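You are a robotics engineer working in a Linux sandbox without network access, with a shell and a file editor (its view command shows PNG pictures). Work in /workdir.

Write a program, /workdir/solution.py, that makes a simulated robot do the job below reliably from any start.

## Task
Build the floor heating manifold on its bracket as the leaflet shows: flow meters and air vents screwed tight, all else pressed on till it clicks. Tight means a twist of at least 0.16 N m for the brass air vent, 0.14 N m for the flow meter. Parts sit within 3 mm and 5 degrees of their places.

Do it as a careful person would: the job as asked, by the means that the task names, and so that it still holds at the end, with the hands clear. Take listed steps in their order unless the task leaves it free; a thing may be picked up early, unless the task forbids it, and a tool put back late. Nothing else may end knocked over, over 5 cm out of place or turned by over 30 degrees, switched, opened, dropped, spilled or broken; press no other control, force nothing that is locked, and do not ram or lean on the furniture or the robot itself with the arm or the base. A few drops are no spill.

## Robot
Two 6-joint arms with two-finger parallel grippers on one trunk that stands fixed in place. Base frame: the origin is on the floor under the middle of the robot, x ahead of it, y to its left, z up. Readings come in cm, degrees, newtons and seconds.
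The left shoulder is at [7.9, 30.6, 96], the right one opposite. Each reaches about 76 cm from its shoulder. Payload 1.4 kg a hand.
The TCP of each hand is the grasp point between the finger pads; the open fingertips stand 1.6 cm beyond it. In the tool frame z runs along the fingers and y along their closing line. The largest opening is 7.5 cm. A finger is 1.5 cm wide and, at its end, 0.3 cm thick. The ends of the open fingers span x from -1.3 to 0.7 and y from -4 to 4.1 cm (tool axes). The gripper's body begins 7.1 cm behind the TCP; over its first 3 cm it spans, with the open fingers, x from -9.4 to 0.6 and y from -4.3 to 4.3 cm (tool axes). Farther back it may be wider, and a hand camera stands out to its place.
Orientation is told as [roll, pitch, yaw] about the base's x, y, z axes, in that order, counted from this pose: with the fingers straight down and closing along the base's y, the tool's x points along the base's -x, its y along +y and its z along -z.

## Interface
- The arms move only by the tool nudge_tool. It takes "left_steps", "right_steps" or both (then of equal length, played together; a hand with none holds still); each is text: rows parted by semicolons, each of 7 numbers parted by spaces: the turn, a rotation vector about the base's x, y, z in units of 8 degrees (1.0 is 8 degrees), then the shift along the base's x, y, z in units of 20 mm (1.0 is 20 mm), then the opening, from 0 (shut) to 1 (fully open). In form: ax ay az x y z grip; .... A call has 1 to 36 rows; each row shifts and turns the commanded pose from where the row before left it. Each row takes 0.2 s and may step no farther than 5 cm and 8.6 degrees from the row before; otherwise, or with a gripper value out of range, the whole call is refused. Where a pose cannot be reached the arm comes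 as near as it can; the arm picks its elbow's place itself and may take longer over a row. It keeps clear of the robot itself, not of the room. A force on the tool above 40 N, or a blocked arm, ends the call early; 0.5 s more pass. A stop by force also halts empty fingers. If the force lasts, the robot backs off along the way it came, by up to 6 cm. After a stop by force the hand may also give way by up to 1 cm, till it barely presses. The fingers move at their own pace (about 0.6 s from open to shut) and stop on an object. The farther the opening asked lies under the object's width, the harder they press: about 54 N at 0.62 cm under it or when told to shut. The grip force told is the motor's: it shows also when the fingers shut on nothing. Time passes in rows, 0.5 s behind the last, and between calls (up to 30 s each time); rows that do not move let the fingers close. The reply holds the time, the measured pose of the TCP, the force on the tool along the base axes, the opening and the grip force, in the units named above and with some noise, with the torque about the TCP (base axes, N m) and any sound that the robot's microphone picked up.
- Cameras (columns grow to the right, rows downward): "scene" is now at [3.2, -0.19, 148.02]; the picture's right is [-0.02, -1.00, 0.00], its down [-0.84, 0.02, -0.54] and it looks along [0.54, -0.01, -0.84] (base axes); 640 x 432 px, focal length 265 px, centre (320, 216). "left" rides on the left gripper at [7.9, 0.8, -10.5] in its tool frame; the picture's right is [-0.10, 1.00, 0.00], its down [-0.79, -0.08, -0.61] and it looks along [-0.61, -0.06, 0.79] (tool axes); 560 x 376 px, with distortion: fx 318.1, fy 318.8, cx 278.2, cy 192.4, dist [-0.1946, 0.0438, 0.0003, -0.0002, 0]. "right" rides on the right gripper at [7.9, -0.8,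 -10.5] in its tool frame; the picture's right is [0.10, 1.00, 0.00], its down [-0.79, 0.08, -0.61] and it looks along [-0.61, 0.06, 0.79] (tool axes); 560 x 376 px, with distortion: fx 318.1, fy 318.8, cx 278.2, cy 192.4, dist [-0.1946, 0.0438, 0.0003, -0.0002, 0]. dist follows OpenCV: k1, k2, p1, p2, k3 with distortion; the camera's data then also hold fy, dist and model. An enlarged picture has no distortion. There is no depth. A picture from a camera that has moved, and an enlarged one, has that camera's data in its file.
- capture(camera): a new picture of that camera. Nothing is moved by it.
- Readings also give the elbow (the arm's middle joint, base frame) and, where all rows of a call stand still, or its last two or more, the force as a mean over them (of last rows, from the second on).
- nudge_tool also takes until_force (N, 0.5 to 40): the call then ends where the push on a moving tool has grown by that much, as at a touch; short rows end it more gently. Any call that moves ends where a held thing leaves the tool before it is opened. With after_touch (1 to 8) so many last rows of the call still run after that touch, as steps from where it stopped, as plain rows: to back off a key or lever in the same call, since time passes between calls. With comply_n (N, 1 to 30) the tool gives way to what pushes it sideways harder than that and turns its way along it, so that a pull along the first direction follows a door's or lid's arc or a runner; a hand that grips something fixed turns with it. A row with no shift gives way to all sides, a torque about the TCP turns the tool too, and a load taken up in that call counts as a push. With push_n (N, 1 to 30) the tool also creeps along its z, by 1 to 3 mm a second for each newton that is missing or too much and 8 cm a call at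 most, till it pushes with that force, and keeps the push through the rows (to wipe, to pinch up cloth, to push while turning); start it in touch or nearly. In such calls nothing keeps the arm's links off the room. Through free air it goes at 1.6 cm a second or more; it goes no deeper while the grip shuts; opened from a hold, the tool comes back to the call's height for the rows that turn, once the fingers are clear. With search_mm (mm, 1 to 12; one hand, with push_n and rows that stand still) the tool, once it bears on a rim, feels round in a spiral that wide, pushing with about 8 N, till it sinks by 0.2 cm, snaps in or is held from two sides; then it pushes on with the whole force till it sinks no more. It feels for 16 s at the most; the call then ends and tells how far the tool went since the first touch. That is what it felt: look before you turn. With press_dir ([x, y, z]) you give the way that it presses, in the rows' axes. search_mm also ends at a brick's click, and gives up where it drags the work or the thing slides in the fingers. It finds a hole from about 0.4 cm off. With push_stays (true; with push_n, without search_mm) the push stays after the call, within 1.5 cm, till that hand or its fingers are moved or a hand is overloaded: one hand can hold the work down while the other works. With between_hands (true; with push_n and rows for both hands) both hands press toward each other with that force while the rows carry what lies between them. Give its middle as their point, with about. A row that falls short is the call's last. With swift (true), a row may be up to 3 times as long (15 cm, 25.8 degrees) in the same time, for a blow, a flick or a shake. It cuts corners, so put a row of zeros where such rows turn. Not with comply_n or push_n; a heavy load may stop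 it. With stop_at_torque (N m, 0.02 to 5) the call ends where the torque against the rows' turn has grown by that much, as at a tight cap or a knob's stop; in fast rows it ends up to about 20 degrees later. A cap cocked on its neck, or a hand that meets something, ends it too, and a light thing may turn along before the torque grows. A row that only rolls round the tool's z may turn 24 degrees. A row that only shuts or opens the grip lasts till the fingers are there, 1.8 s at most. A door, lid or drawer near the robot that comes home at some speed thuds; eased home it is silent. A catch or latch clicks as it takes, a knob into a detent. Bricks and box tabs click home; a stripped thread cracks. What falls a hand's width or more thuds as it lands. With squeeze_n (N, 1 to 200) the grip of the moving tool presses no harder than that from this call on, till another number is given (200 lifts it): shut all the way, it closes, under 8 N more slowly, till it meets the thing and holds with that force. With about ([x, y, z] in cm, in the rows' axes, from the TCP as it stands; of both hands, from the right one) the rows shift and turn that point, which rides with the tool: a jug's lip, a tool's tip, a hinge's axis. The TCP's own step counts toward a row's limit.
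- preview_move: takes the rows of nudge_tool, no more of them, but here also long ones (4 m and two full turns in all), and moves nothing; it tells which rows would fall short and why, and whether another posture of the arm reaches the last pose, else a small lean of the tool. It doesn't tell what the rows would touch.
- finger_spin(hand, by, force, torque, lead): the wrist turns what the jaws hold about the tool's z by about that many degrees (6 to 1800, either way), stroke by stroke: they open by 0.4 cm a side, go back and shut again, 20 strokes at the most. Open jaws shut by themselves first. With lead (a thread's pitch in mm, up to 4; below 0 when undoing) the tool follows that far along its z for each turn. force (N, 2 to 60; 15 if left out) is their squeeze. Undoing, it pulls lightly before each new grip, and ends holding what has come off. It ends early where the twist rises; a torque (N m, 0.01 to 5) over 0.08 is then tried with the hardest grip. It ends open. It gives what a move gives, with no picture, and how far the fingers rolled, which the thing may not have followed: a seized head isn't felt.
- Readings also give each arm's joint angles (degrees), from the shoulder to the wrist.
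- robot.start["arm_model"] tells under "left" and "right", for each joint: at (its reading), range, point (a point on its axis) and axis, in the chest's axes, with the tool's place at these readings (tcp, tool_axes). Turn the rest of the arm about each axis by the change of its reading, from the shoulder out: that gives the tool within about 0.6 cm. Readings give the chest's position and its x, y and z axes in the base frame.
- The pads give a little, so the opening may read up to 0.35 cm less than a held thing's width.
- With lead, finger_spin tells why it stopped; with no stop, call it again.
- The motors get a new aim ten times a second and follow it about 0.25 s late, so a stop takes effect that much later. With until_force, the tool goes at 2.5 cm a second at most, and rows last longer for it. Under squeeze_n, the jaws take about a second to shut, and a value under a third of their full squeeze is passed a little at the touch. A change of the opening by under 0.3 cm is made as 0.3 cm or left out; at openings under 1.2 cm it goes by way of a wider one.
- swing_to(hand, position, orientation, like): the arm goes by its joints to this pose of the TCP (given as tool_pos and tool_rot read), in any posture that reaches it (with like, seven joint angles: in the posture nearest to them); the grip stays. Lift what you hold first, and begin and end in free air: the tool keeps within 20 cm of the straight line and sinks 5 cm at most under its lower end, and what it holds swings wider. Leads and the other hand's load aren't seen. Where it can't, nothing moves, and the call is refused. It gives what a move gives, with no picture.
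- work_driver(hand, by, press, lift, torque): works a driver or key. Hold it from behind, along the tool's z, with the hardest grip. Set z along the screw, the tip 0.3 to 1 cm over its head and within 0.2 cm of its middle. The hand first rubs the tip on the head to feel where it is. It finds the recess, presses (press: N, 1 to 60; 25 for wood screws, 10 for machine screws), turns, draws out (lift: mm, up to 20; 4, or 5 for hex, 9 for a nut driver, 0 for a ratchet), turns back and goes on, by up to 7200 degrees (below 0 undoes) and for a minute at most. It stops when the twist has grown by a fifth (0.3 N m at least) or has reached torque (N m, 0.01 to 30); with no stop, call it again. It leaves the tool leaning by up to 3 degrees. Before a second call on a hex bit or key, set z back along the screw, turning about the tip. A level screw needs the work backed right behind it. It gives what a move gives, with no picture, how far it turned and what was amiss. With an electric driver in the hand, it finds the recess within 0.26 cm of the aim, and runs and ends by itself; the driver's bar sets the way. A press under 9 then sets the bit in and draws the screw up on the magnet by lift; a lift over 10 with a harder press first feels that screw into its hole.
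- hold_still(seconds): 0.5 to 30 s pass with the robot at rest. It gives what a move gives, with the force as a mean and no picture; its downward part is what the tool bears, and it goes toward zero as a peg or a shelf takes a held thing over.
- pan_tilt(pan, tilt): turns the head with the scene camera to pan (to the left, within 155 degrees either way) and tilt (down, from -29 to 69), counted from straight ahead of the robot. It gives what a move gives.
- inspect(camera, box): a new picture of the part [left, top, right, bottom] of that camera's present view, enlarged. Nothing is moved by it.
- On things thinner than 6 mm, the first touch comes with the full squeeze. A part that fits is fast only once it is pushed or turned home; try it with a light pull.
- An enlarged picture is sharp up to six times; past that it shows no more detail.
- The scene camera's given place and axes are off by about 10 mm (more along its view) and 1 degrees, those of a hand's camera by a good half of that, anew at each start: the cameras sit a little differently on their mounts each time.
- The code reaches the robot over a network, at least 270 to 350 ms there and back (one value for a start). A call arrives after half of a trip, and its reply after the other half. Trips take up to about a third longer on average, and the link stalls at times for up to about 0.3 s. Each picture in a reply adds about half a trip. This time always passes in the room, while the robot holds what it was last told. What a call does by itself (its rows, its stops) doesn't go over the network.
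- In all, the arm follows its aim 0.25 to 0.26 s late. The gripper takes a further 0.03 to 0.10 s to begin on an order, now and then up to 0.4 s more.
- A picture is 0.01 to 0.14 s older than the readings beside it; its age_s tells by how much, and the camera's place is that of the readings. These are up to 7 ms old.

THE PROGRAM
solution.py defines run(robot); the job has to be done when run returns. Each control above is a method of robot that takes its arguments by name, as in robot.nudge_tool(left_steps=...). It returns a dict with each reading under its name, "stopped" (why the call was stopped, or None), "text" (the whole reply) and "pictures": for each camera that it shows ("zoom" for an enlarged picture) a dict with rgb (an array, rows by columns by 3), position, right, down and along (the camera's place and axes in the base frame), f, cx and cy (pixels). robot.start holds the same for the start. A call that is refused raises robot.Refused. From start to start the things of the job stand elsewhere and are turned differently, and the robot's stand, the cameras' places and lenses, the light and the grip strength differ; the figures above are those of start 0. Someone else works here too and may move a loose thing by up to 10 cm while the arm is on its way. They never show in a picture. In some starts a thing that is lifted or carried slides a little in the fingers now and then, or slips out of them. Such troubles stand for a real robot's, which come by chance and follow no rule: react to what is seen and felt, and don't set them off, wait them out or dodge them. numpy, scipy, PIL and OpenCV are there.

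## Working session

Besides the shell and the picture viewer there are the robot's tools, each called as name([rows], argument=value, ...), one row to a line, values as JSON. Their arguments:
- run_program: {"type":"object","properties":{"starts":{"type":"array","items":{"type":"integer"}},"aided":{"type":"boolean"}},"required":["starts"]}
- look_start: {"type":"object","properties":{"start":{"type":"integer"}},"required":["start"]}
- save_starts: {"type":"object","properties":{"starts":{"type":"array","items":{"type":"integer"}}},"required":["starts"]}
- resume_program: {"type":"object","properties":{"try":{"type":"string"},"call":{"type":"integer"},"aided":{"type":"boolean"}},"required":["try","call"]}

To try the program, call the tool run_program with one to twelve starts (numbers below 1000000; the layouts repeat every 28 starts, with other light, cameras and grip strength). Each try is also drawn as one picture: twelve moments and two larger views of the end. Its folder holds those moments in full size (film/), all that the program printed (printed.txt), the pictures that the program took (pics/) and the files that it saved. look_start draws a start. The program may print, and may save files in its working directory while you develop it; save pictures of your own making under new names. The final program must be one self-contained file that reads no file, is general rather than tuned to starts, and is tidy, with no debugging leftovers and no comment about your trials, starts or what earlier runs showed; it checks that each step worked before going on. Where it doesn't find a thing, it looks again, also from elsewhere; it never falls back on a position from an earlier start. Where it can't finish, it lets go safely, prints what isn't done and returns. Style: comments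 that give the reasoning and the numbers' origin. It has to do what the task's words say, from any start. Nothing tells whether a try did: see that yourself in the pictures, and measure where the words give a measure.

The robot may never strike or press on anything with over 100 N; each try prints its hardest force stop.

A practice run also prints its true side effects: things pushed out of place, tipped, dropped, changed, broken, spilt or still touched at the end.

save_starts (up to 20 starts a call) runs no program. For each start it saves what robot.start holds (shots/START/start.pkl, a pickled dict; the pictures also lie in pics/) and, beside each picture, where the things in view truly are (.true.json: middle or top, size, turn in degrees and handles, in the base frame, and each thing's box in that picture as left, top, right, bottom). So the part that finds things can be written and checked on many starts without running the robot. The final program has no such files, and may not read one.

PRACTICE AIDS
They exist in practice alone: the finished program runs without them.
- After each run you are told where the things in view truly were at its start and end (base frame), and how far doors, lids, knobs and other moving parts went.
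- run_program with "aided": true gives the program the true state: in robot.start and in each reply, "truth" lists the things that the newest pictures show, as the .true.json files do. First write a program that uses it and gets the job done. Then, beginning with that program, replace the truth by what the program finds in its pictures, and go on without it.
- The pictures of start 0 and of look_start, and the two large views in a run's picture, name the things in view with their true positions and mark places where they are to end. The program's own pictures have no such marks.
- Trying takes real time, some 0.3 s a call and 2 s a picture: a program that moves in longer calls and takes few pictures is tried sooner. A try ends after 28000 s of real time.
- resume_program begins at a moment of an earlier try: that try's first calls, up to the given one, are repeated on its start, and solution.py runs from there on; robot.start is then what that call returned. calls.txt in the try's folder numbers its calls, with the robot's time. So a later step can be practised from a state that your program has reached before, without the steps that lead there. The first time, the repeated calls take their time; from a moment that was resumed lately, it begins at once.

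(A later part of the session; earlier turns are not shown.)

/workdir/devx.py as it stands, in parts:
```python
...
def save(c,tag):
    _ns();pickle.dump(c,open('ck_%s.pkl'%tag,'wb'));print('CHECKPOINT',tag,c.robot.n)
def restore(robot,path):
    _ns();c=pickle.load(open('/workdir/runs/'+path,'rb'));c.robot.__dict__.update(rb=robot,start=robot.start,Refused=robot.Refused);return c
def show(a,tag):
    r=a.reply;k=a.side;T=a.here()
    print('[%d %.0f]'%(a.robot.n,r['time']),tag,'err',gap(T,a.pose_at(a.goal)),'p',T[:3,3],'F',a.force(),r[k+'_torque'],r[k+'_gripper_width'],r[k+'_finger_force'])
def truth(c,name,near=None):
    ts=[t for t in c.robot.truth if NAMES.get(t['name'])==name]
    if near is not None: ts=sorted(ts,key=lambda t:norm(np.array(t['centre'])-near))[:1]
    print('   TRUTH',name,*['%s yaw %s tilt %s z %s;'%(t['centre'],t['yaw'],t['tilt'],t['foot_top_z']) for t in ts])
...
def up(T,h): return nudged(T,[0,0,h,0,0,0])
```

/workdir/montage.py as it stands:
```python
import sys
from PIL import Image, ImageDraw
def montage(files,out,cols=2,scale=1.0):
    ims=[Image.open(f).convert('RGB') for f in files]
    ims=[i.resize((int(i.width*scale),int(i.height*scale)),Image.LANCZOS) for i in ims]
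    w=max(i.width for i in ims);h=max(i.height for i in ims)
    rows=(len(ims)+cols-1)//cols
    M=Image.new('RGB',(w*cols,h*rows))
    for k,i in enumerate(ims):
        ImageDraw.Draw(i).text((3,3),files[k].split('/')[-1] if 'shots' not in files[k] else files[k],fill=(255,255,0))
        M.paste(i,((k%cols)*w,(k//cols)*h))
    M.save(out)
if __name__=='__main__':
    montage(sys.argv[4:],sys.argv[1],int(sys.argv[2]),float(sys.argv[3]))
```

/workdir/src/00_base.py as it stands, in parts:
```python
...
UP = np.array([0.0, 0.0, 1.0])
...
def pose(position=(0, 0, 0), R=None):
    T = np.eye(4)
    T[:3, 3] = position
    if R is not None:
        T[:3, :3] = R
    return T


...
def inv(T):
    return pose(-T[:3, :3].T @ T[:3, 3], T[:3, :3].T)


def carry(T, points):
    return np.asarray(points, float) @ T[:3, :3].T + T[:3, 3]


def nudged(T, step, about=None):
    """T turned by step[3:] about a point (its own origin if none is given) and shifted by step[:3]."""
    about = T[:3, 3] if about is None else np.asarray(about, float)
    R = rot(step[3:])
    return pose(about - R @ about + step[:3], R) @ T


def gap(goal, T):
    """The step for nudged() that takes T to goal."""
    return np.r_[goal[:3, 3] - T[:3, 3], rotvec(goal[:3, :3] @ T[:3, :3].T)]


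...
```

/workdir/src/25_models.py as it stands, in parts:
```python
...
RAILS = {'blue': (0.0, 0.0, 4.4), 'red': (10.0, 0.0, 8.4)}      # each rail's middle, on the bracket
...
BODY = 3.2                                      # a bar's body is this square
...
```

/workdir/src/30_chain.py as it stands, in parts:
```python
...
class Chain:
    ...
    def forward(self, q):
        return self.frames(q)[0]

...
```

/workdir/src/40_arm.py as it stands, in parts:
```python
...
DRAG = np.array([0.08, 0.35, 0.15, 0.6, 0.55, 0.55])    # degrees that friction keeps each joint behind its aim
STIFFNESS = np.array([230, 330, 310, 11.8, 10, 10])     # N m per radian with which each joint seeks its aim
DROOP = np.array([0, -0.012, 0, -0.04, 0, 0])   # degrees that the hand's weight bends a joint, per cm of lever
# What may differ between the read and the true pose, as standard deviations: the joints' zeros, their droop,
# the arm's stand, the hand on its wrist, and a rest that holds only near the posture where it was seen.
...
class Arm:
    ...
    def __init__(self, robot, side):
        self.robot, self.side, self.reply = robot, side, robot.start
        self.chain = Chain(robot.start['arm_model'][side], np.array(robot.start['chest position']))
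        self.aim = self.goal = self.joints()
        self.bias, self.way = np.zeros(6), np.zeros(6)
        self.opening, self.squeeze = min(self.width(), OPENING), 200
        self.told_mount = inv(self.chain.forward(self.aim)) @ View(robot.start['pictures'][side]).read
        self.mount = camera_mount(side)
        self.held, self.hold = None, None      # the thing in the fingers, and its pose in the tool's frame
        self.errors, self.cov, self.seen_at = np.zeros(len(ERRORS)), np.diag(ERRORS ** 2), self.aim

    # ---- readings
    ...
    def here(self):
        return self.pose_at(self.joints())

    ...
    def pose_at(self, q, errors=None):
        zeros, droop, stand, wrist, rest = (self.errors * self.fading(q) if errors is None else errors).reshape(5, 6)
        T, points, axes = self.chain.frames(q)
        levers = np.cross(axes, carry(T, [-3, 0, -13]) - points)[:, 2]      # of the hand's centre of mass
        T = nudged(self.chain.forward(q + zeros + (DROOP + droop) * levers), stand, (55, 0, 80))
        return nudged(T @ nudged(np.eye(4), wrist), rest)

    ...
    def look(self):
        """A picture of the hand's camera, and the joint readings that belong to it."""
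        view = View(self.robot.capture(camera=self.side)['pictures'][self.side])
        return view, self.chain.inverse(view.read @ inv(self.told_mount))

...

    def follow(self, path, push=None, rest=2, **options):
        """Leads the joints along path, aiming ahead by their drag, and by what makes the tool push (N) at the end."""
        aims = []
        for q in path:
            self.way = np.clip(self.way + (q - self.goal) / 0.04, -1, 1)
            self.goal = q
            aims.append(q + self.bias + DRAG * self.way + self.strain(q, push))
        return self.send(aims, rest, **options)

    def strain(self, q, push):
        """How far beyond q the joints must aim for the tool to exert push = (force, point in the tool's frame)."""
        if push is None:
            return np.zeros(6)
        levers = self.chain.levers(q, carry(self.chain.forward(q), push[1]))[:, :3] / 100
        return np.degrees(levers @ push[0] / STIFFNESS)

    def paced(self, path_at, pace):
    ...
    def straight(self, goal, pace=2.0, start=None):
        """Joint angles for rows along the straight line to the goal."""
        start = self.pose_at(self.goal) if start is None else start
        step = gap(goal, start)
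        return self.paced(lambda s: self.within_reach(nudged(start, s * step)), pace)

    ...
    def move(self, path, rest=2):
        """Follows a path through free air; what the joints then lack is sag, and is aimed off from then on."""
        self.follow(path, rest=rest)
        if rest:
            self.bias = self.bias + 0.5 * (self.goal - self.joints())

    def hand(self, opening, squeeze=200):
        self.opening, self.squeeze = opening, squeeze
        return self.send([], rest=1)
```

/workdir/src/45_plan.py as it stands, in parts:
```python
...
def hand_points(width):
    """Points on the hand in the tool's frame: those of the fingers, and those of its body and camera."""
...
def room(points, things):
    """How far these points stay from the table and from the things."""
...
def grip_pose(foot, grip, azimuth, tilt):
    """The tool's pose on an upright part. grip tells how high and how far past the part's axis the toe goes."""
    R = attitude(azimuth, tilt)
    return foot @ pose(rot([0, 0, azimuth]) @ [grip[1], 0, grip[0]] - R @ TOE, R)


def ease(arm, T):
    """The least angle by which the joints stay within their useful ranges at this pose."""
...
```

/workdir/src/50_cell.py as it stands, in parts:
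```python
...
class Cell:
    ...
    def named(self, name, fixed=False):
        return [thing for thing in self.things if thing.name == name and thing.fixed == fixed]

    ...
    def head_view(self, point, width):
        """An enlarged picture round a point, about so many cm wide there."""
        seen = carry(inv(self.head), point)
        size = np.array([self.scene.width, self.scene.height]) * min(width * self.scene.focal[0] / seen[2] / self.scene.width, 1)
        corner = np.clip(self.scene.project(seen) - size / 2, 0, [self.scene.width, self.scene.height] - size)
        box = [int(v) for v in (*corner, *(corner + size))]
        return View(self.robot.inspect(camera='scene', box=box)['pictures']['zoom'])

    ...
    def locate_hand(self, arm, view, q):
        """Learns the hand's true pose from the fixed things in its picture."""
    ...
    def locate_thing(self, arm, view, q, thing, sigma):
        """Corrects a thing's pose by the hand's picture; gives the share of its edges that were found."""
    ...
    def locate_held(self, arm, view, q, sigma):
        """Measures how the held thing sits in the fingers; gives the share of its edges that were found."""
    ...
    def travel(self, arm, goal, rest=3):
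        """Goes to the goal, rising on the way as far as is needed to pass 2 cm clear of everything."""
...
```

```bash
cd /workdir && cat src/50_cell.py devx.py exp.py lib.py mk.sh last.sh; ./last.sh 40
```

```text
# ---------------------------------------------------------------- what is known of the table, and how it is kept up

KIT = {'blue bar': 1, 'red bar': 1, 'flow meter': 3, 'air vent': 2, 'collar': 3, 'valve head': 3,
       'blue thermometer': 1, 'red thermometer': 1}
# How high each thing's origin stands above the table as delivered: on the bars' rest, or sunk in the drilled block.
STOCK = {'blue bar': 2.6, 'red bar': 2.6, 'flow meter': 1.4, 'air vent': 1.4, 'collar': 0, 'valve head': 0,
         'blue thermometer': 0.2, 'red thermometer': 0.2}
PARKED = {'left': pose([28, 44, 100], attitude(30, 10)), 'right': pose([25, -48, 100], attitude(-40, 10))}


class Cell:
    """The robot at its table: the things on it, the pictures that tell where they are, and moves that keep clear."""

    def __init__(self, robot):
        self.robot, self.things = robot, []
        self.arms = {side: Arm(robot, side) for side in ('left', 'right')}

    def note(self, *words):
        pass

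    def named(self, name, fixed=False):
        return [thing for thing in self.things if thing.name == name and thing.fixed == fixed]

    # ---- the head's camera

    def head_view(self, point, width):
        """An enlarged picture round a point, about so many cm wide there."""
        seen = carry(inv(self.head), point)
        size = np.array([self.scene.width, self.scene.height]) * min(width * self.scene.focal[0] / seen[2] / self.scene.width, 1)
        corner = np.clip(self.scene.project(seen) - size / 2, 0, [self.scene.width, self.scene.height] - size)
        box = [int(v) for v in (*corner, *(corner + size))]
        return View(self.robot.inspect(camera='scene', box=box)['pictures']['zoom'])

    def find_bracket(self):
        """The bracket on the level table is the datum: the head camera's pose is corrected to agree with it."""
        self.robot.pan_tilt(pan=-5, tilt=55)
        self.scene = View(self.robot.capture(camera='scene')['pictures']['scene'])
        self.head, self.cast = self.scene.read, self.scene.rgb.reshape(-1, 3).mean(0)
        shape = SHAPES['bracket']
        for y in (0, -25, 25):
            view = self.head_view([55, y, TABLE], 62)
            found = scan(view, view.read, colour_maps(view, self.cast), shape,
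                         [flat([0, 0, TABLE], yaw) for yaw in range(-40, 41, 4)], 2)
            if found and found[0][0] > 0.45:
                break
        else:
            raise Trouble('the bracket is not in sight')
        view = self.head_view(carry(found[0][1], [5, 0, 3]), 40)
        seen, fit = refit(view, view.read, shape, found[0][1], [1, 1, 1, 0.7, 0.7, 1])
        self.bracket = Thing('bracket', flat([*seen[:2, 3], TABLE], yaw_of(seen)), fixed=True)
        self.head = self.bracket.pose @ inv(seen) @ view.read
        self.things = [self.bracket]
        self.note('bracket', fit.support, self.bracket.pose[:2, 3], yaw_of(seen))

    def survey(self):
        """Finds all loose things anew; both arms must be parked."""
        views = [self.head_view([52, y, TABLE], 58) for y in (24, -5, -34)]
        maps = [colour_maps(view, self.cast) for view in views]
        self.things = [thing for thing in self.things if thing.fixed]
        for name, count in KIT.items():
            count -= len(self.named(name, fixed=True))
            yaws = range(30, 151, 4) if name.endswith('bar') else [0]
            rests = [flat([0, 0, TABLE + STOCK[name]], yaw) for yaw in yaws]
            found = [f for view, colours in zip(views, maps) if count
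                     for f in scan(view, self.head, colours, SHAPES[name], rests, count + 2)]
            for merit, T in sorted(found, key=lambda f: -f[0]):
                middle = carry(T, np.vstack(SHAPES[name].corners).mean(0))
                if merit > 0.3 and len(self.named(name)) < count and room(middle[None], self.things) > 0.5:
                    self.things.append(Thing(name, flat([*T[:2, 3], TABLE + STOCK[name]], yaw_of(T))))
                    self.note('found', name, merit, T[:2, 3], yaw_of(T))

    # ---- the hands' cameras

    def covers(self, arm, T, but):
        """All that may hide a thing from the camera of a hand at T."""
        to_camera = inv(T @ arm.mount)
        covers = [(finger_shape(arm.width()), inv(arm.mount), 0.1)]
        if arm.held and arm.held is not but:
            covers.append((arm.held.shape, inv(arm.mount) @ arm.hold, 0.1))
        return covers + [(thing.shape, to_camera @ thing.pose, 0.0 if thing.fixed else 0.1)
                         for thing in self.things if thing is not but and thing is not arm.held]

    def locate_hand(self, arm, view, q):
        """Learns the hand's true pose from the fixed things in its picture."""
        T, sigma = arm.pose_at(q), 1.5 * arm.doubt(q)
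        sights = [Sight(view, thing.shape, lambda x, P=thing.pose: inv(nudged(T, x) @ arm.mount) @ P,
                        lambda x, thing=thing: self.covers(arm, nudged(T, x), thing))
                  for thing in self.things if thing.fixed and thing is not arm.held]
        fit = Fit(sights, sigma)
        self.note('  hand', fit.support, fit.count, fit.x, np.sqrt(np.diag(fit.cov))[:3])
        if fit.support > 0.5 and fit.count > 60:
            arm.learn(q, nudged(T, fit.x), 4 * fit.cov + np.diag([0.02, 0.02, 0.02, 0.05, 0.05, 0.05]) ** 2)
            return True
        return False

    def locate_thing(self, arm, view, q, thing, sigma):
        """Corrects a thing's pose by the hand's picture; gives the share of its edges that were found."""
        T = arm.pose_at(q)
        seen, fit = refit(view, T @ arm.mount, thing.shape, thing.pose, sigma, self.covers(arm, T, thing))
        self.note('  thing', thing.name, fit.support, fit.count, fit.x)
        if fit.support > 0.45:
            thing.pose = seen
        return fit.support

    def locate_held(self, arm, view, q, sigma):
        """Measures how the held thing sits in the fingers; gives the share of its edges that were found."""
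        hold = arm.hold
        fit = Fit([Sight(view, arm.held.shape, lambda x: inv(arm.mount) @ nudged(hold, x, TOE),
                         self.covers(arm, arm.pose_at(q), arm.held))], sigma)
        self.note('  held', fit.support, fit.count, fit.x)
        if fit.support > 0.45:
            arm.hold = nudged(hold, fit.x, TOE)
        return fit.support

    def calibrate_mount(self, arm):
        """The fingers show where the camera truly sits on the hand."""
        view = View(self.robot.start['pictures'][arm.side])
        fit = Fit([Sight(view, finger_shape(arm.width()), lambda x: nudged(inv(arm.mount), x))], [0.5] * 3 + [0.6] * 3)
        arm.mount = inv(nudged(inv(arm.mount), fit.x))
        self.note('mount', fit.support, fit.x)

    def calibrate(self, arm):
        """Three looks at the bracket in differing postures tell most of the arm's errors."""
        side = 1 if arm.side == 'left' else -1
        for x, y, z, azimuth, tilt in ((-8, 10, 17, 30, 35), (-3, 9, 16, 65, 52), (2, 2, 17, 5, 55)):
            self.travel(arm, self.bracket.pose @ pose([x, side * y, z], attitude(-side * azimuth, tilt)))
            self.locate_hand(arm, *arm.look())

    # ---- moves that keep clear

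    def clearance(self, arm, T):
        """How far the hand at T and what it holds stay from everything else."""
        points = list(hand_points(arm.opening if arm.held is None else arm.width()))
        if arm.held:
            points.append(carry(arm.hold, arm.held.shape.hull()))
        return room(carry(T, np.vstack(points)), [thing for thing in self.things if thing is not arm.held])

    def raised(self, arm, T, height):
        """T at this height at least, drawn back toward the shoulder as far as reach demands."""
        back = unit(np.r_[arm.chain.points[0, :2] - T[:2, 3], 0])
        for pull in range(12):
            lifted = nudged(T, np.r_[pull * back + max(height - T[2, 3], 0) * UP, 0, 0, 0])
            if ease(arm, lifted) > 0:
                return lifted
        return T

    def travel(self, arm, goal, rest=3):
        """Goes to the goal, rising on the way as far as is needed to pass 2 cm clear of everything."""
        start, end = arm.pose_at(arm.goal), arm.within_reach(goal)
        pace = 2.5 if arm.held else 4.0
        margin = min(2.0, self.clearance(arm, start) - 0.1, self.clearance(arm, goal) - 0.1)
        for height in min(start[2, 3], goal[2, 3]) + np.array([0, 3, 6, 9, 12, 16, 20]):
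            stops = [arm.goal] + [arm.within_reach(self.raised(arm, T, height)) for T in (start, goal) if T[2, 3] < height] + [end]
            legs = [(a, b) for a, b in zip(stops, stops[1:])]
            if all(self.clearance(arm, arm.pose_at(q)) > margin for a, b in legs for q in arm.swing(b, 1.5, a)):
                break
        arm.move([q for a, b in legs for q in arm.swing(b, pace, a)], rest)

    def park(self, arm):
        self.travel(arm, PARKED[arm.side], rest=0)
import pickle,time,os,sys,json
np.set_printoptions(precision=2,suppress=True,linewidth=200)
NAMES={'red flow bar':'red bar','blue return bar':'blue bar','flow meter':'flow meter','red locking collar':'collar','brass air vent':'air vent','white valve head':'valve head','red thermometer':'red thermometer','blue thermometer':'blue thermometer'}
def said(t): return [l for l in t.split('\n') if l and not l.startswith(('left','right','chest','head','time','stops so'))]
class Proxy:
    def __init__(s,robot,n=0): s.rb=robot;s.n=n;s.start=robot.start;s.Refused=robot.Refused;s.truth=[];s.t=0
    def __getattr__(s,k):
        if k.startswith('__') or k=='rb': raise AttributeError(k)
        def f(**kw):
            s.n+=1;r=getattr(s.rb,k)(**kw)
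            if 'truth' in r and k in('capture','inspect'): s.truth=r['truth']
            s.t=r.get('time',s.t)
            if k=='nudge_tool' and said(r['text']): print('   [%d] SAID'%s.n,said(r['text']))
            return r
        return f
    def __getstate__(s): return dict(n=s.n,t=s.t,truth=[])
def _note(self,*w): print('[%d %.0f]'%(self.robot.n,self.robot.t),*[round(float(x),2) if isinstance(x,(float,np.floating)) else x for x in w])
Cell.note=_note
def _ns():
    import types;m=types.ModuleType('devns');m.__dict__.update(globals());sys.modules['devns']=m
    for v in list(globals().values()):
        if isinstance(v,type) and v.__module__ in('<run_path>','devns','__main__'): v.__module__='devns'
def save(c,tag):
    _ns();pickle.dump(c,open('ck_%s.pkl'%tag,'wb'));print('CHECKPOINT',tag,c.robot.n)
def restore(robot,path):
    _ns();c=pickle.load(open('/workdir/runs/'+path,'rb'));c.robot.__dict__.update(rb=robot,start=robot.start,Refused=robot.Refused);return c
def show(a,tag):
    r=a.reply;k=a.side;T=a.here()
    print('[%d %.0f]'%(a.robot.n,r['time']),tag,'err',gap(T,a.pose_at(a.goal)),'p',T[:3,3],'F',a.force(),r[k+'_torque'],r[k+'_gripper_width'],r[k+'_finger_force'])
def truth(c,name,near=None):
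    ts=[t for t in c.robot.truth if NAMES.get(t['name'])==name]
    if near is not None: ts=sorted(ts,key=lambda t:norm(np.array(t['centre'])-near))[:1]
    print('   TRUTH',name,*['%s yaw %s tilt %s z %s;'%(t['centre'],t['yaw'],t['tilt'],t['foot_top_z']) for t in ts])
def hzoom(c,arm,P,k=3):
    v=arm.robot.start['pictures'][arm.side] if 0 else None
    p=carry(inv(arm.here()@arm.mount),P);u,w=278+300*p[0]/p[2],192+300*p[1]/p[2];a,b=280/k,188/k
    u=np.clip(u,a,560-a);w=np.clip(w,b,376-b)
    return c.robot.inspect(camera=arm.side,box=[int(u-a),int(w-b),int(u+a),int(w+b)])
def up(T,h): return nudged(T,[0,0,h,0,0,0])
def plan_bar(c,L,bar,seat,grip):
    res=[];f,b=hand_points(4.5)
    for tilt in range(30,66,5):
        for az in range(-60,11,5):
            Tp=grip_pose(bar.pose,grip,az,tilt);Ts=grip_pose(seat,grip,az,tilt)
            e=min(ease(L,up(T,h)) for T,h in ((Tp,0),(Tp,8),(Ts,0),(Ts,5)))
            if e<0: continue
            rm=min(room(carry(Tp,b),c.things),room(carry(Ts,b),c.things))
            res.append((min(e,rm*10,20)-.05*abs(az)-.05*tilt,e,rm,tilt,az))
    print(max(res));return max(res)[3:]
def run(robot):
    c=Cell(Proxy(robot));L,R=c.arms['left'],c.arms['right']
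    for a in (L,R): c.calibrate_mount(a);c.park(a)
    c.find_bracket();c.survey();c.calibrate(L);save(c,'cal')
    bar=c.named('blue bar')[0];seat=c.bracket.pose@pose(RAILS['blue']);grip=(BODY+.45,.1)
    tilt,az=plan_bar(c,L,bar,seat,grip);L.opening=5
    c.travel(L,up(grip_pose(bar.pose,grip,az,tilt),5));show(L,'above')
    c.locate_thing(L,*L.look(),bar,[.5,.5,.3,1,1,1.5]);truth(c,'blue bar')
    L.move(L.straight(up(grip_pose(bar.pose,grip,az,tilt),1.5)));show(L,'near')
    c.locate_thing(L,*L.look(),bar,[.2,.2,.2,.5,.5,.5])
    T=grip_pose(bar.pose,grip,az,tilt);L.move(L.straight(T,1));show(L,'at');L.move([L.goal]);show(L,'at')
    L.hand(0);show(L,'shut');L.held,L.hold=bar,inv(L.here())@bar.pose
    c.locate_held(L,*L.look(),[.2,.1,.2,2,2,2])
    L.move(L.straight(up(T,4),1));show(L,'lift');L.move([L.goal]);show(L,'lift')
    c.locate_held(L,*L.look(),[.2,.1,.2,2,3,2]);truth(c,'blue bar');print(gap(L.here()@L.hold,bar.pose))
    c.head_view(bar.pose[:3,3],40)
    c.travel(L,up(seat@inv(L.hold),5));show(L,'over');save(c,'over')
    v,q=L.look();c.locate_held(L,v,q,[.2,.1,.2,2,3,2]);c.locate_hand(L,v,q);truth(c,'blue bar');print(gap(L.here()@L.hold,seat))
    c.head_view(seat[:3,3],40)
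import glob,pickle,time,json,sys
for f in sorted(glob.glob('/workdir/src/[0-8]*.py')): exec(compile(open(f).read(),f,'exec'))
from util import pic,load
from PIL import Image
np.set_printoptions(precision=2,suppress=True,linewidth=200)
_c=open('/workdir/cal.py').read();exec(_c[_c.index('def overlay'):])
def pics(folder,kind=''): return sorted(glob.glob(f'/workdir/runs/{folder}/pics/*{kind}.png'))
def start(st): return pickle.load(open(f'/workdir/shots/{st}/start.pkl','rb'))
#!/bin/bash
cd /workdir; cat src/[0-8]*.py devx.py exp.py > solution.py; python -m py_compile solution.py
#!/bin/bash
cd /workdir; d=$(ls -d runs/* | tail -1); echo $d; cat $d/printed.txt | cut -c1-${2:-230} | tail -${1:-200}
runs/014_start0
[9 6] found collar 0.84 [45.85  5.15] -0.0
[9 6] found collar 0.8 [42.13 -6.99] -0.0
[9 6] found collar 0.65 [ 45.32 -14.02] -0.0
[9 6] found valve head 0.7 [ 47.59 -34.49] -0.0
[9 6] found valve head 0.64 [ 44.32 -44.17] -0.0
[9 6] found valve head 0.61 [ 45.45 -20.47] 0.01
[9 6] found blue thermometer 0.75 [ 55.55 -38.83] 0.0
[9 6] found red thermometer 0.69 [ 56.94 -26.89] 0.0
[11 26]   hand 0.76 946 [ 0.44  0.06  0.71 -1.31 -1.95  0.09] [0.02 0.02 0.02]
[13 30]   hand 0.73 848 [ 0.01  0.12  0.01  0.3   0.11 -0.05] [0.02 0.02 0.02]
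[15 34]   hand 0.79 635 [ 0.13  0.1  -0.01 -0.04 -0.2  -0.11] [0.02 0.03 0.01]
CHECKPOINT cal 15
(15.25, 26.0955457585942, 3.0, 40, -55)
[16 39] above err [-0.12  0.11 -0.12 -0.31  0.27  0.05] p [53.37 21.13 86.68] F [ 1.25 -0.36 -0.45] [-0.03, -0.01, -0.03] 4.99 0.2
[17 39]   thing blue bar 0.77 344 [0.08 0.62 0.02 0.68 0.15 0.15]
   TRUTH blue bar [52.4, 20.8, 78.3] yaw 23.0 tilt 0 z [74.8, 81.9];
[18 41] near err [ 0.18 -0.05 -0.13 -0.26 -0.25 -0.33] p [53.77 21.53 83.18] F [-0.24 -0.01  0.66] [-0.04, 0.05, 0.03] 4.99 0.0
[19 41]   thing blue bar 0.74 350 [-0.06  0.04 -0.13  0.38  0.22 -0.28]
[20 44] at err [ 0.03 -0.11 -0.    0.06  0.07 -0.2 ] p [53.58 21.48 81.68] F [-0.24  0.1   1.07] [-0.05, 0.04, -0.01] 4.99 0.0
[21 45] at err [ 0.04 -0.07 -0.01  0.05  0.07 -0.15] p [53.59 21.52 81.67] F [-0.85  0.26  0.61] [0.01, 0.02, 0.05] 4.99 0.1
[22 47] shut err [ 0.22  0.16  0.08  0.61 -0.46  0.  ] p [53.78 21.74 81.77] F [-0.45 -0.76  3.57] [-0.09, -0.24, 0.01] 2.61 53.9
[23 47]   held 0.71 379 [ 0.05 -0.1  -0.05  0.   -0.26  0.17]
   [24] SAID ['stopped in row 8 (left hand): the held thing left the tool; the commanded pose is now the measured one']
Traceback (most recent call last):
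  File "solution.py", line 1118, in run
    L.move(L.straight(up(T,4),1));show(L,'lift');L.move([L.goal]);show(L,'lift')
    ~~~~~~^^^^^^^^^^^^^^^^^^^^^^^
  File "solution.py", line 826, in move
    self.follow(path, rest=rest)
    ~~~~~~~~~~~^^^^^^^^^^^^^^^^^
  File "solution.py", line 790, in follow
    return self.send(aims, rest, **options)
           ~~~~~~~~~^^^^^^^^^^^^^^^^^^^^^^^
  File "solution.py", line 780, in send
    raise Trouble('%s arm %s' % (self.side, self.reply['stopped']))
devns.Trouble: left arm stopped in row 8 (left hand): the held thing left the tool; the commanded pose is now the measured one
```

```bash
cd /workdir && ls runs/014_start0 runs/014_start0/pics runs/014_start0/film; tail -n 6 runs/014_start0/calls.txt | cut -c1-600; python montage.py tmp/m.png 2 1.2 runs/014_start0/pics/019_left.png runs/014_start0/pics/023_left.png
```

```text
runs/014_start0:
calls.txt
ck_cal.pkl
film
film.png
pics
printed.txt
solution.py

runs/014_start0/film:
00_0s.png
01_6s.png
02_6s.png
03_6s.png
04_27s.png
05_27s.png
06_34s.png
07_34s.png
08_39s.png
09_45s.png
10_45s.png
11_50s.png

runs/014_start0/pics:
000_left.json
000_left.png
000_right.json
000_right.png
000_scene.json
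000_scene.png
005_scene.json
005_scene.png
006_zoom.json
006_zoom.png
007_zoom.json
007_zoom.png
008_zoom.json
008_zoom.png
009_zoom.json
009_zoom.png
010_zoom.json
010_zoom.png
013_left.json
013_left.png
015_left.json
015_left.png
018_left.json
018_left.png
020_left.json
020_left.png
023_left.json
023_left.png
028_left.json
028_left.png
19 41.5 s capture
20 43.5 s nudge_tool
21 44.9 s nudge_tool
22 46.6 s nudge_tool
23 46.9 s capture
24 49.4 s nudge_toolTraceback (most recent call last):
  File "/workdir/montage.py", line 14, in <module>
    montage(sys.argv[4:],sys.argv[1],int(sys.argv[2]),float(sys.argv[3]))
    ~~~~~~~^^^^^^^^^^^^^^^^^^^^^^^^^^^^^^^^^^^^^^^^^^^^^^^^^^^^^^^^^^^^^^
  File "/workdir/montage.py", line 4, in montage
    ims=[Image.open(f).convert('RGB') for f in files]
         ~~~~~~~~~~^^^
    fp = builtins.open(filename, "rb")
FileNotFoundError: [Errno 2] No such file or directory: 'runs/014_start0/pics/019_left.png'
```

View /workdir/tmp/m.png

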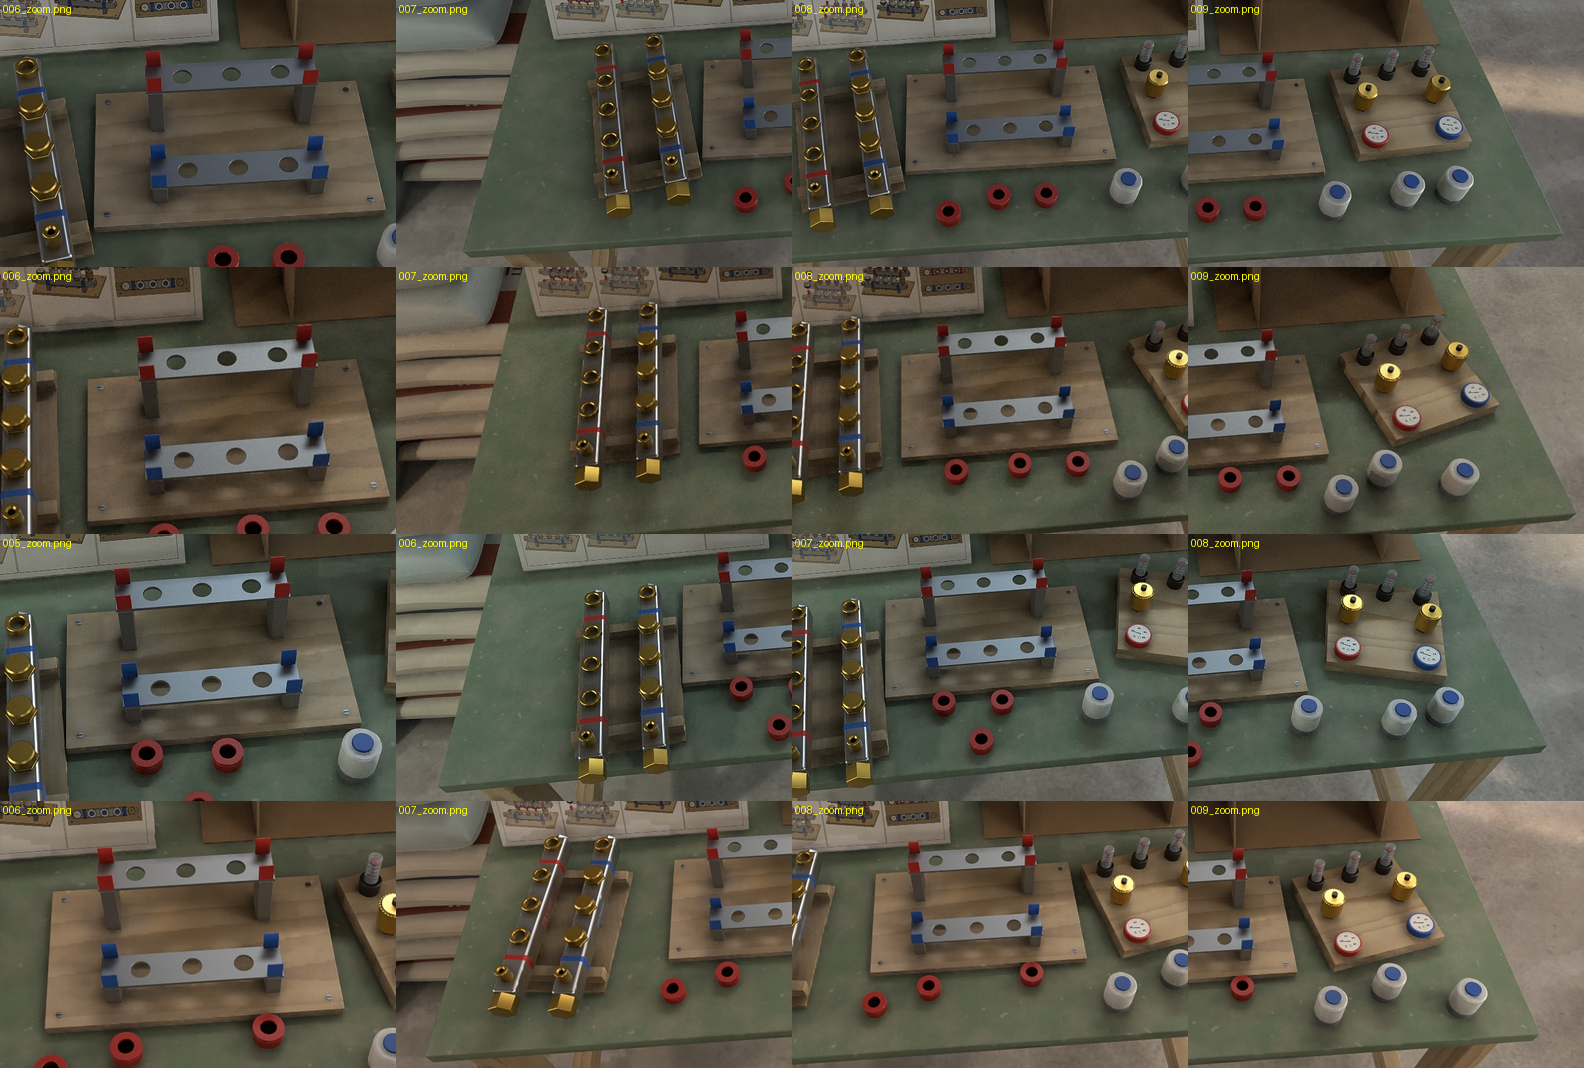

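```bash
cd /workdir && python montage.py tmp/m.png 2 1.3 runs/014_start0/pics/023_left.png runs/014_start0/pics/028_left.png; cat runs/014_start0/calls.txt | tr '\n' ';'
```

```text
1 2.0 s nudge_tool;2 4.4 s nudge_tool;3 5.8 s pan_tilt;4 6.1 s capture;5 6.5 s inspect;6 7.3 s inspect;7 7.8 s inspect;8 8.2 s inspect;9 8.7 s inspect;10 26.5 s nudge_tool;11 26.8 s capture;12 29.9 s nudge_tool;13 30.2 s capture;14 34.1 s nudge_tool;15 34.4 s capture;16 38.9 s nudge_tool;17 39.2 s capture;18 41.2 s nudge_tool;19 41.5 s capture;20 43.5 s nudge_tool;21 44.9 s nudge_tool;22 46.6 s nudge_tool;23 46.9 s capture;24 49.4 s nudge_tool;
```

View /workdir/tmp/m.png

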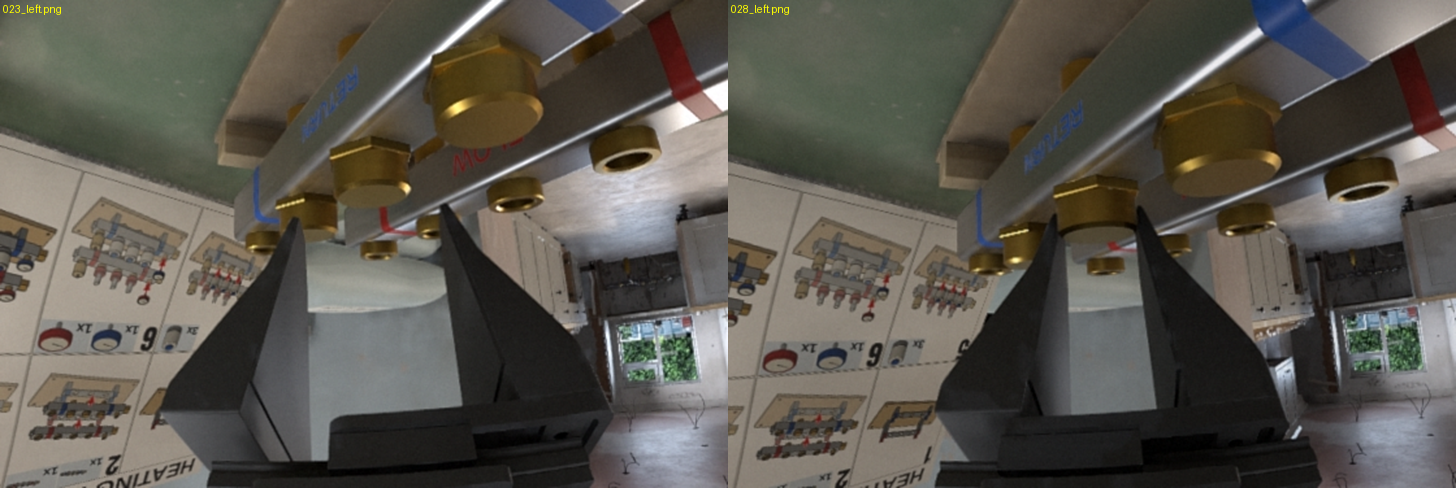

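```bash
cd /workdir && cat > exp.py <<'EOF'
def plan_bar(c,L,bar,seat,grip):
    res=[];f,b=hand_points(4.5)
    for tilt in range(30,66,5):
        for az in range(-60,11,5):
            Tp=grip_pose(bar.pose,grip,az,tilt);Ts=grip_pose(seat,grip,az,tilt)
            e=min(ease(L,up(T,h)) for T,h in ((Tp,0),(Tp,8),(Ts,0),(Ts,5)))
            if e<0: continue
            rm=min(room(carry(Tp,b),c.things),room(carry(Ts,b),c.things))
            res.append((min(e,rm*10,20)-.05*abs(az)-.05*tilt,e,rm,tilt,az))
    print(max(res));return max(res)[3:]
def run(robot):
    c=restore(robot,'014_start0/ck_cal.pkl');L,R=c.arms['left'],c.arms['right']
    bar=c.named('blue bar')[0];seat=c.bracket.pose@pose(RAILS['blue']);grip=(BODY+.4,.4)
    tilt,az=40,-55;L.opening=5
    c.travel(L,up(grip_pose(bar.pose,grip,az,tilt),5));show(L,'above')
    c.locate_thing(L,*L.look(),bar,[.5,.5,.3,1,1,1.5]);truth(c,'blue bar')
    L.move(L.straight(up(grip_pose(bar.pose,grip,az,tilt),1.5)));show(L,'near')
    c.locate_thing(L,*L.look(),bar,[.2,.2,.2,.5,.5,.5])
    T=grip_pose(bar.pose,grip,az,tilt);L.move(L.straight(T,1));show(L,'at');L.move([L.goal]);show(L,'at')
    L.hand(0);show(L,'shut');L.held,L.hold=bar,inv(L.here())@bar.pose
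    c.locate_held(L,*L.look(),[.2,.1,.2,2,2,2])
    for h in (.5,1,1.5,2,3,4):
        L.move(L.straight(up(T,h),1));show(L,'lift')
        c.locate_held(L,*L.look(),[.2,.1,.2,2,3,2]);truth(c,'blue bar');print(gap(L.here()@L.hold,bar.pose))
    c.head_view(bar.pose[:3,3],40)
    c.travel(L,up(seat@inv(L.hold),5));show(L,'over');save(c,'over')
    v,q=L.look();c.locate_held(L,v,q,[.2,.1,.2,2,3,2]);c.locate_hand(L,v,q);truth(c,'blue bar');print(gap(L.here()@L.hold,seat))
    c.head_view(seat[:3,3],40)
EOF
./mk.sh
```

```text
(no output)
```

resume_program(try="014_start0", call=15, aided=true)

```text
start 0: the program crashed; ended at 58 s after 19 calls; force stops 0; side effects: none; picture: runs/015_start0/film.png
truly, at the start (base frame, cm): red flow bar middle [49.3, 28.2, 78.3], turned 23.0 degrees; blue return bar middle [52.4, 20.8, 78.3], turned 23.0 degrees; flow meter middle [68.7, -28.8, 78.6], turned -97.0 degrees; flow meter middle [68.0, -34.7, 78.6], turned -97.0 degrees; flow meter middle [67.2, -40.7, 78.6], turned -97.0 degrees; red locking collar middle [45.2, 4.8, 74.9], turned -81.0 degrees; red locking collar middle [41.5, -7.4, 74.9], turned -108.0 degrees; red locking collar middle [44.7, -14.5, 74.9], turned -66.0 degrees; brass air vent middle [62.7, -28.1, 78.3], turned -97.0 degrees; brass air vent middle [61.3, -40.0, 78.3], turned -97.0 degrees; white valve head middle [44.8, -20.9, 76.7], turned -63.0 degrees; white valve head middle [46.9, -34.9, 76.7], turned -100.0 degrees; white valve head middle [43.7, -44.6, 76.7], turned -88.0 degrees; red thermometer middle [56.2, -27.3, 75.8], turned -97.0 degrees; blue thermometer middle [54.8, -39.2, 75.8], turned -97.0 degrees; bar rest middle [51.5, 24.8, 75.3], turned -67.0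 degrees
truly, at the end (base frame, cm): red flow bar middle [49.3, 28.2, 78.3], turned 23.0 degrees; blue return bar middle [51.9, 21.3, 78.3], turned 22.0 degrees; flow meter middle [68.7, -28.8, 78.6], turned -97.0 degrees; flow meter middle [68.0, -34.7, 78.6], turned -97.0 degrees; flow meter middle [67.2, -40.7, 78.6], turned -97.0 degrees; red locking collar middle [45.2, 4.8, 74.9], turned -81.0 degrees; red locking collar middle [41.5, -7.4, 74.9], turned -108.0 degrees; red locking collar middle [44.7, -14.5, 74.9], turned -66.0 degrees; brass air vent middle [62.7, -28.1, 78.3], turned -97.0 degrees; brass air vent middle [61.3, -40.0, 78.3], turned -97.0 degrees; white valve head middle [44.8, -20.9, 76.7], turned -63.0 degrees; white valve head middle [46.9, -34.9, 76.7], turned -100.0 degrees; white valve head middle [43.7, -44.6, 76.7], turned -88.0 degrees; red thermometer middle [56.2, -27.3, 75.8], turned -97.0 degrees; blue thermometer middle [54.8, -39.2, 75.8], turned -97.0 degrees; bar rest middle [51.5, 24.8, 75.3], turned -67.0 degrees
97 [ 0.2  -0.13 -0.17  0.09 -0.11  0.24]
[24 48] lift err [-0.06  0.05 -0.1   0.21  0.11 -0.02] p [53.67 21.85 82.03] F [ 2.05 -0.89 -5.96] [0.06, -0.19, -0.02] 2.61 54.0
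[25 48]   held 0.72 396 [-0.   -0.    0.    0.09 -0.4  -0.22]
   TRUTH blue bar [51.9, 20.8, 78.5] yaw 23.0 tilt 1 z [74.7, 82.3];
[-0.35 -0.38  0.32 -0.08  0.22 -0.17]
[26 50] lift err [-0.45  0.07 -0.31  0.26  1.44 -0.08] p [53.28 21.87 82.31] F [-0.1   0.11 -6.93] [0.06, -0.08, -0.01] 2.61 53.8
[27 50]   held 0.71 396 [ 0.   -0.   -0.01 -0.02  0.03 -0.05]
   TRUTH blue bar [51.5, 20.8, 78.7] yaw 23.0 tilt 2 z [74.7, 82.8];
[-0.87 -0.36  0.62 -0.06  1.55 -0.17]
[28 52] lift err [-0.29  0.03 -0.17 -0.05  0.82 -0.05] p [53.44 21.83 82.95] F [ 0.15 -0.51 -7.07] [0.05, -0.08, 0.03] 2.61 53.8
[29 52]   held 0.71 396 [-0.    0.   -0.    0.03  0.03 -0.12]
   TRUTH blue bar [51.7, 20.7, 79.4] yaw 23.0 tilt 1 z [75.5, 83.3];
[-0.65 -0.44  1.25 -0.45  0.85 -0.08]
[30 54] lift err [-0.06 -0.06 -0.13 -0.14  0.55 -0.06] p [53.66 21.74 83.49] F [ 0.62 -0.3  -6.93] [0.03, -0.05, 0.04] 2.61 53.8
[31 54]   held 0.73 396 [ 0.01 -0.    0.    0.12  0.2  -0.12]
   TRUTH blue bar [51.9, 20.6, 79.9] yaw 23.0 tilt 1 z [76.1, 83.8];
[-0.4  -0.56  1.79 -0.81  0.55 -0.08]
[32 56] lift err [-0.08 -0.07 -0.01 -0.21  0.33 -0.08] p [53.64 21.73 84.61] F [ 1.76 -1.01 -6.55] [0.04, -0.04, -0.01] 2.61 53.9
[33 56]   held 0.73 397 [-0.   -0.    0.01  0.04 -0.02  0.05]
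   TRUTH blue bar [51.9, 20.6, 81.0] yaw 23.0 tilt 1 z [77.2, 84.9];
[-0.39 -0.57  2.9  -0.86  0.32 -0.16]
   [34] SAID ['stopped in row 4 (left hand): the held thing left the tool; the commanded pose is now the measured one']
Traceback (most recent call last):
  File "solution.py", line 1117, in run
    L.move(L.straight(up(T,h),1));show(L,'lift')
    ~~~~~~^^^^^^^^^^^^^^^^^^^^^^^
  File "solution.py", line 826, in move
    self.follow(path, rest=rest)
    ~~~~~~~~~~~^^^^^^^^^^^^^^^^^
  File "solution.py", line 790, in follow
    return self.send(aims, rest, **options)
           ~~~~~~~~~^^^^^^^^^^^^^^^^^^^^^^^
  File "solution.py", line 780, in send
    raise Trouble('%s arm %s' % (self.side, self.reply['stopped']))
devns.Trouble: left arm stopped in row 4 (left hand): the held thing left the tool; the commanded pose is now the measured one
```

```bash
cd /workdir && python - <<'EOF'
import re
s=open('src/40_arm.py').read()
s=s.replace("""        self.held, self.hold = None, None      # the thing in the fingers, and its pose in the tool's frame
""","""        self.held, self.hold = None, None      # the thing in the fingers, and its pose in the tool's frame
        self.load = 0.0                         # the weight that hangs on the fingers (N)
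""")
s=s.replace("""        T = nudged(self.chain.forward(q + zeros + (DROOP + droop) * levers), stand, (55, 0, 80))
""","""        bend = (DROOP + droop) * levers - self.load * FLEX * np.cross(axes, T[:3, 3] - points)[:, 2]
        T = nudged(self.chain.forward(q + zeros + bend), stand, (55, 0, 80))
""")
s=s.replace("""# What may differ between""","""FLEX = np.array([0, 2, 2, 50, 50, 0]) * 1e-4    # the same for a load, per N cm
# What may differ between""")
s=s.replace("""            aims.append(q + self.bias + DRAG * self.way + self.strain(q, push))""","""            aims.append(q + self.bias + DRAG * self.way + self.strain(q, self.load * UP + push))""")
s=s.replace("def follow(self, path, push=None, rest=2, **options):","def follow(self, path, push=(0, 0, 0), rest=2, **options):")
s=s.replace('''    def strain(self, q, push):
        """How far beyond q the joints must aim for the tool to exert push = (force, point in the tool's frame)."""
        if push is None:
            return np.zeros(6)
        levers = self.chain.levers(q, carry(self.chain.forward(q), push[1]))[:, :3] / 100
        return np.degrees(levers @ push[0] / STIFFNESS)
''','''    def strain(self, q, force):
        """How far beyond q the joints must aim for the fingertips to exert this force (N)."""
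        levers = self.chain.levers(q, carry(self.chain.forward(q), [0, 0, 1]))[:, :3] / 100
        return np.degrees(levers @ force / STIFFNESS)
''')
open('src/40_arm.py','w').write(s)
EOF
cat > exp.py <<'EOF'
def pick(c,L,bar,grip,az,tilt,opening,load=0):
    L.opening=opening
    c.travel(L,up(grip_pose(bar.pose,grip,az,tilt),5));show(L,'above')
    c.locate_thing(L,*L.look(),bar,[.7,.7,.3,1,1,2.5]);truth(c,bar.name)
    L.move(L.straight(up(grip_pose(bar.pose,grip,az,tilt),1.5)));show(L,'near')
    c.locate_thing(L,*L.look(),bar,[.2,.2,.2,.5,.5,.5])
    T=grip_pose(bar.pose,grip,az,tilt);L.move(L.straight(T,1));show(L,'at');L.move([L.goal]);show(L,'at')
    L.hand(0);show(L,'shut');L.held,L.hold=bar,inv(L.here())@bar.pose
    c.locate_held(L,*L.look(),[.2,.1,.2,2,2,2]);print('bias',L.bias)
    L.load=load
    L.move(L.straight(up(T,5),1));show(L,'lift');L.move([L.goal]);show(L,'lift');print('bias',L.bias)
def run(robot):
    c=restore(robot,'014_start0/ck_cal.pkl');L,R=c.arms['left'],c.arms['right'];L.load=R.load=0
    bar=c.named('blue bar')[0];seat=c.bracket.pose@pose(RAILS['blue']);grip=(BODY+.4,.3)
    tilt,az=40,-55
    for k in range(3):
        try: pick(c,L,bar,grip,az,tilt,5,7);break
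        except Trouble as e: print(e);L.held=None;L.load=0;L.hand(5)
    c.locate_held(L,*L.look(),[.2,.1,.2,2,3,2]);truth(c,'blue bar');print(gap(L.here()@L.hold,bar.pose))
    c.travel(L,up(seat@inv(L.hold),5));show(L,'over')
    for h in (5,2.8,2.8):
        L.move(L.straight(up(seat@inv(L.hold),h),1));show(L,'over')
        v,q=L.look();c.locate_held(L,v,q,[.1,.1,.1,1,1,1]);c.locate_hand(L,v,q);truth(c,'blue bar');print(gap(L.here()@L.hold,seat))
    c.head_view(seat[:3,3],40);save(c,'over')
    for h in (2.0,1.4,.8,.3,0):
        L.follow(L.straight(up(seat@inv(L.hold),h),.5));show(L,'down %.1f'%h)
        v,q=L.look();truth(c,'blue bar');print(gap(L.here()@L.hold,seat))
    for f in (7,12,17,22,27):
        L.follow([L.goal],push=(0,0,-f));show(L,'push %d'%f)
        v,q=L.look();truth(c,'blue bar');print(gap(L.here()@L.hold,seat))
    c.head_view(seat[:3,3],40)
EOF
./mk.sh
```

```text
(no output)
```

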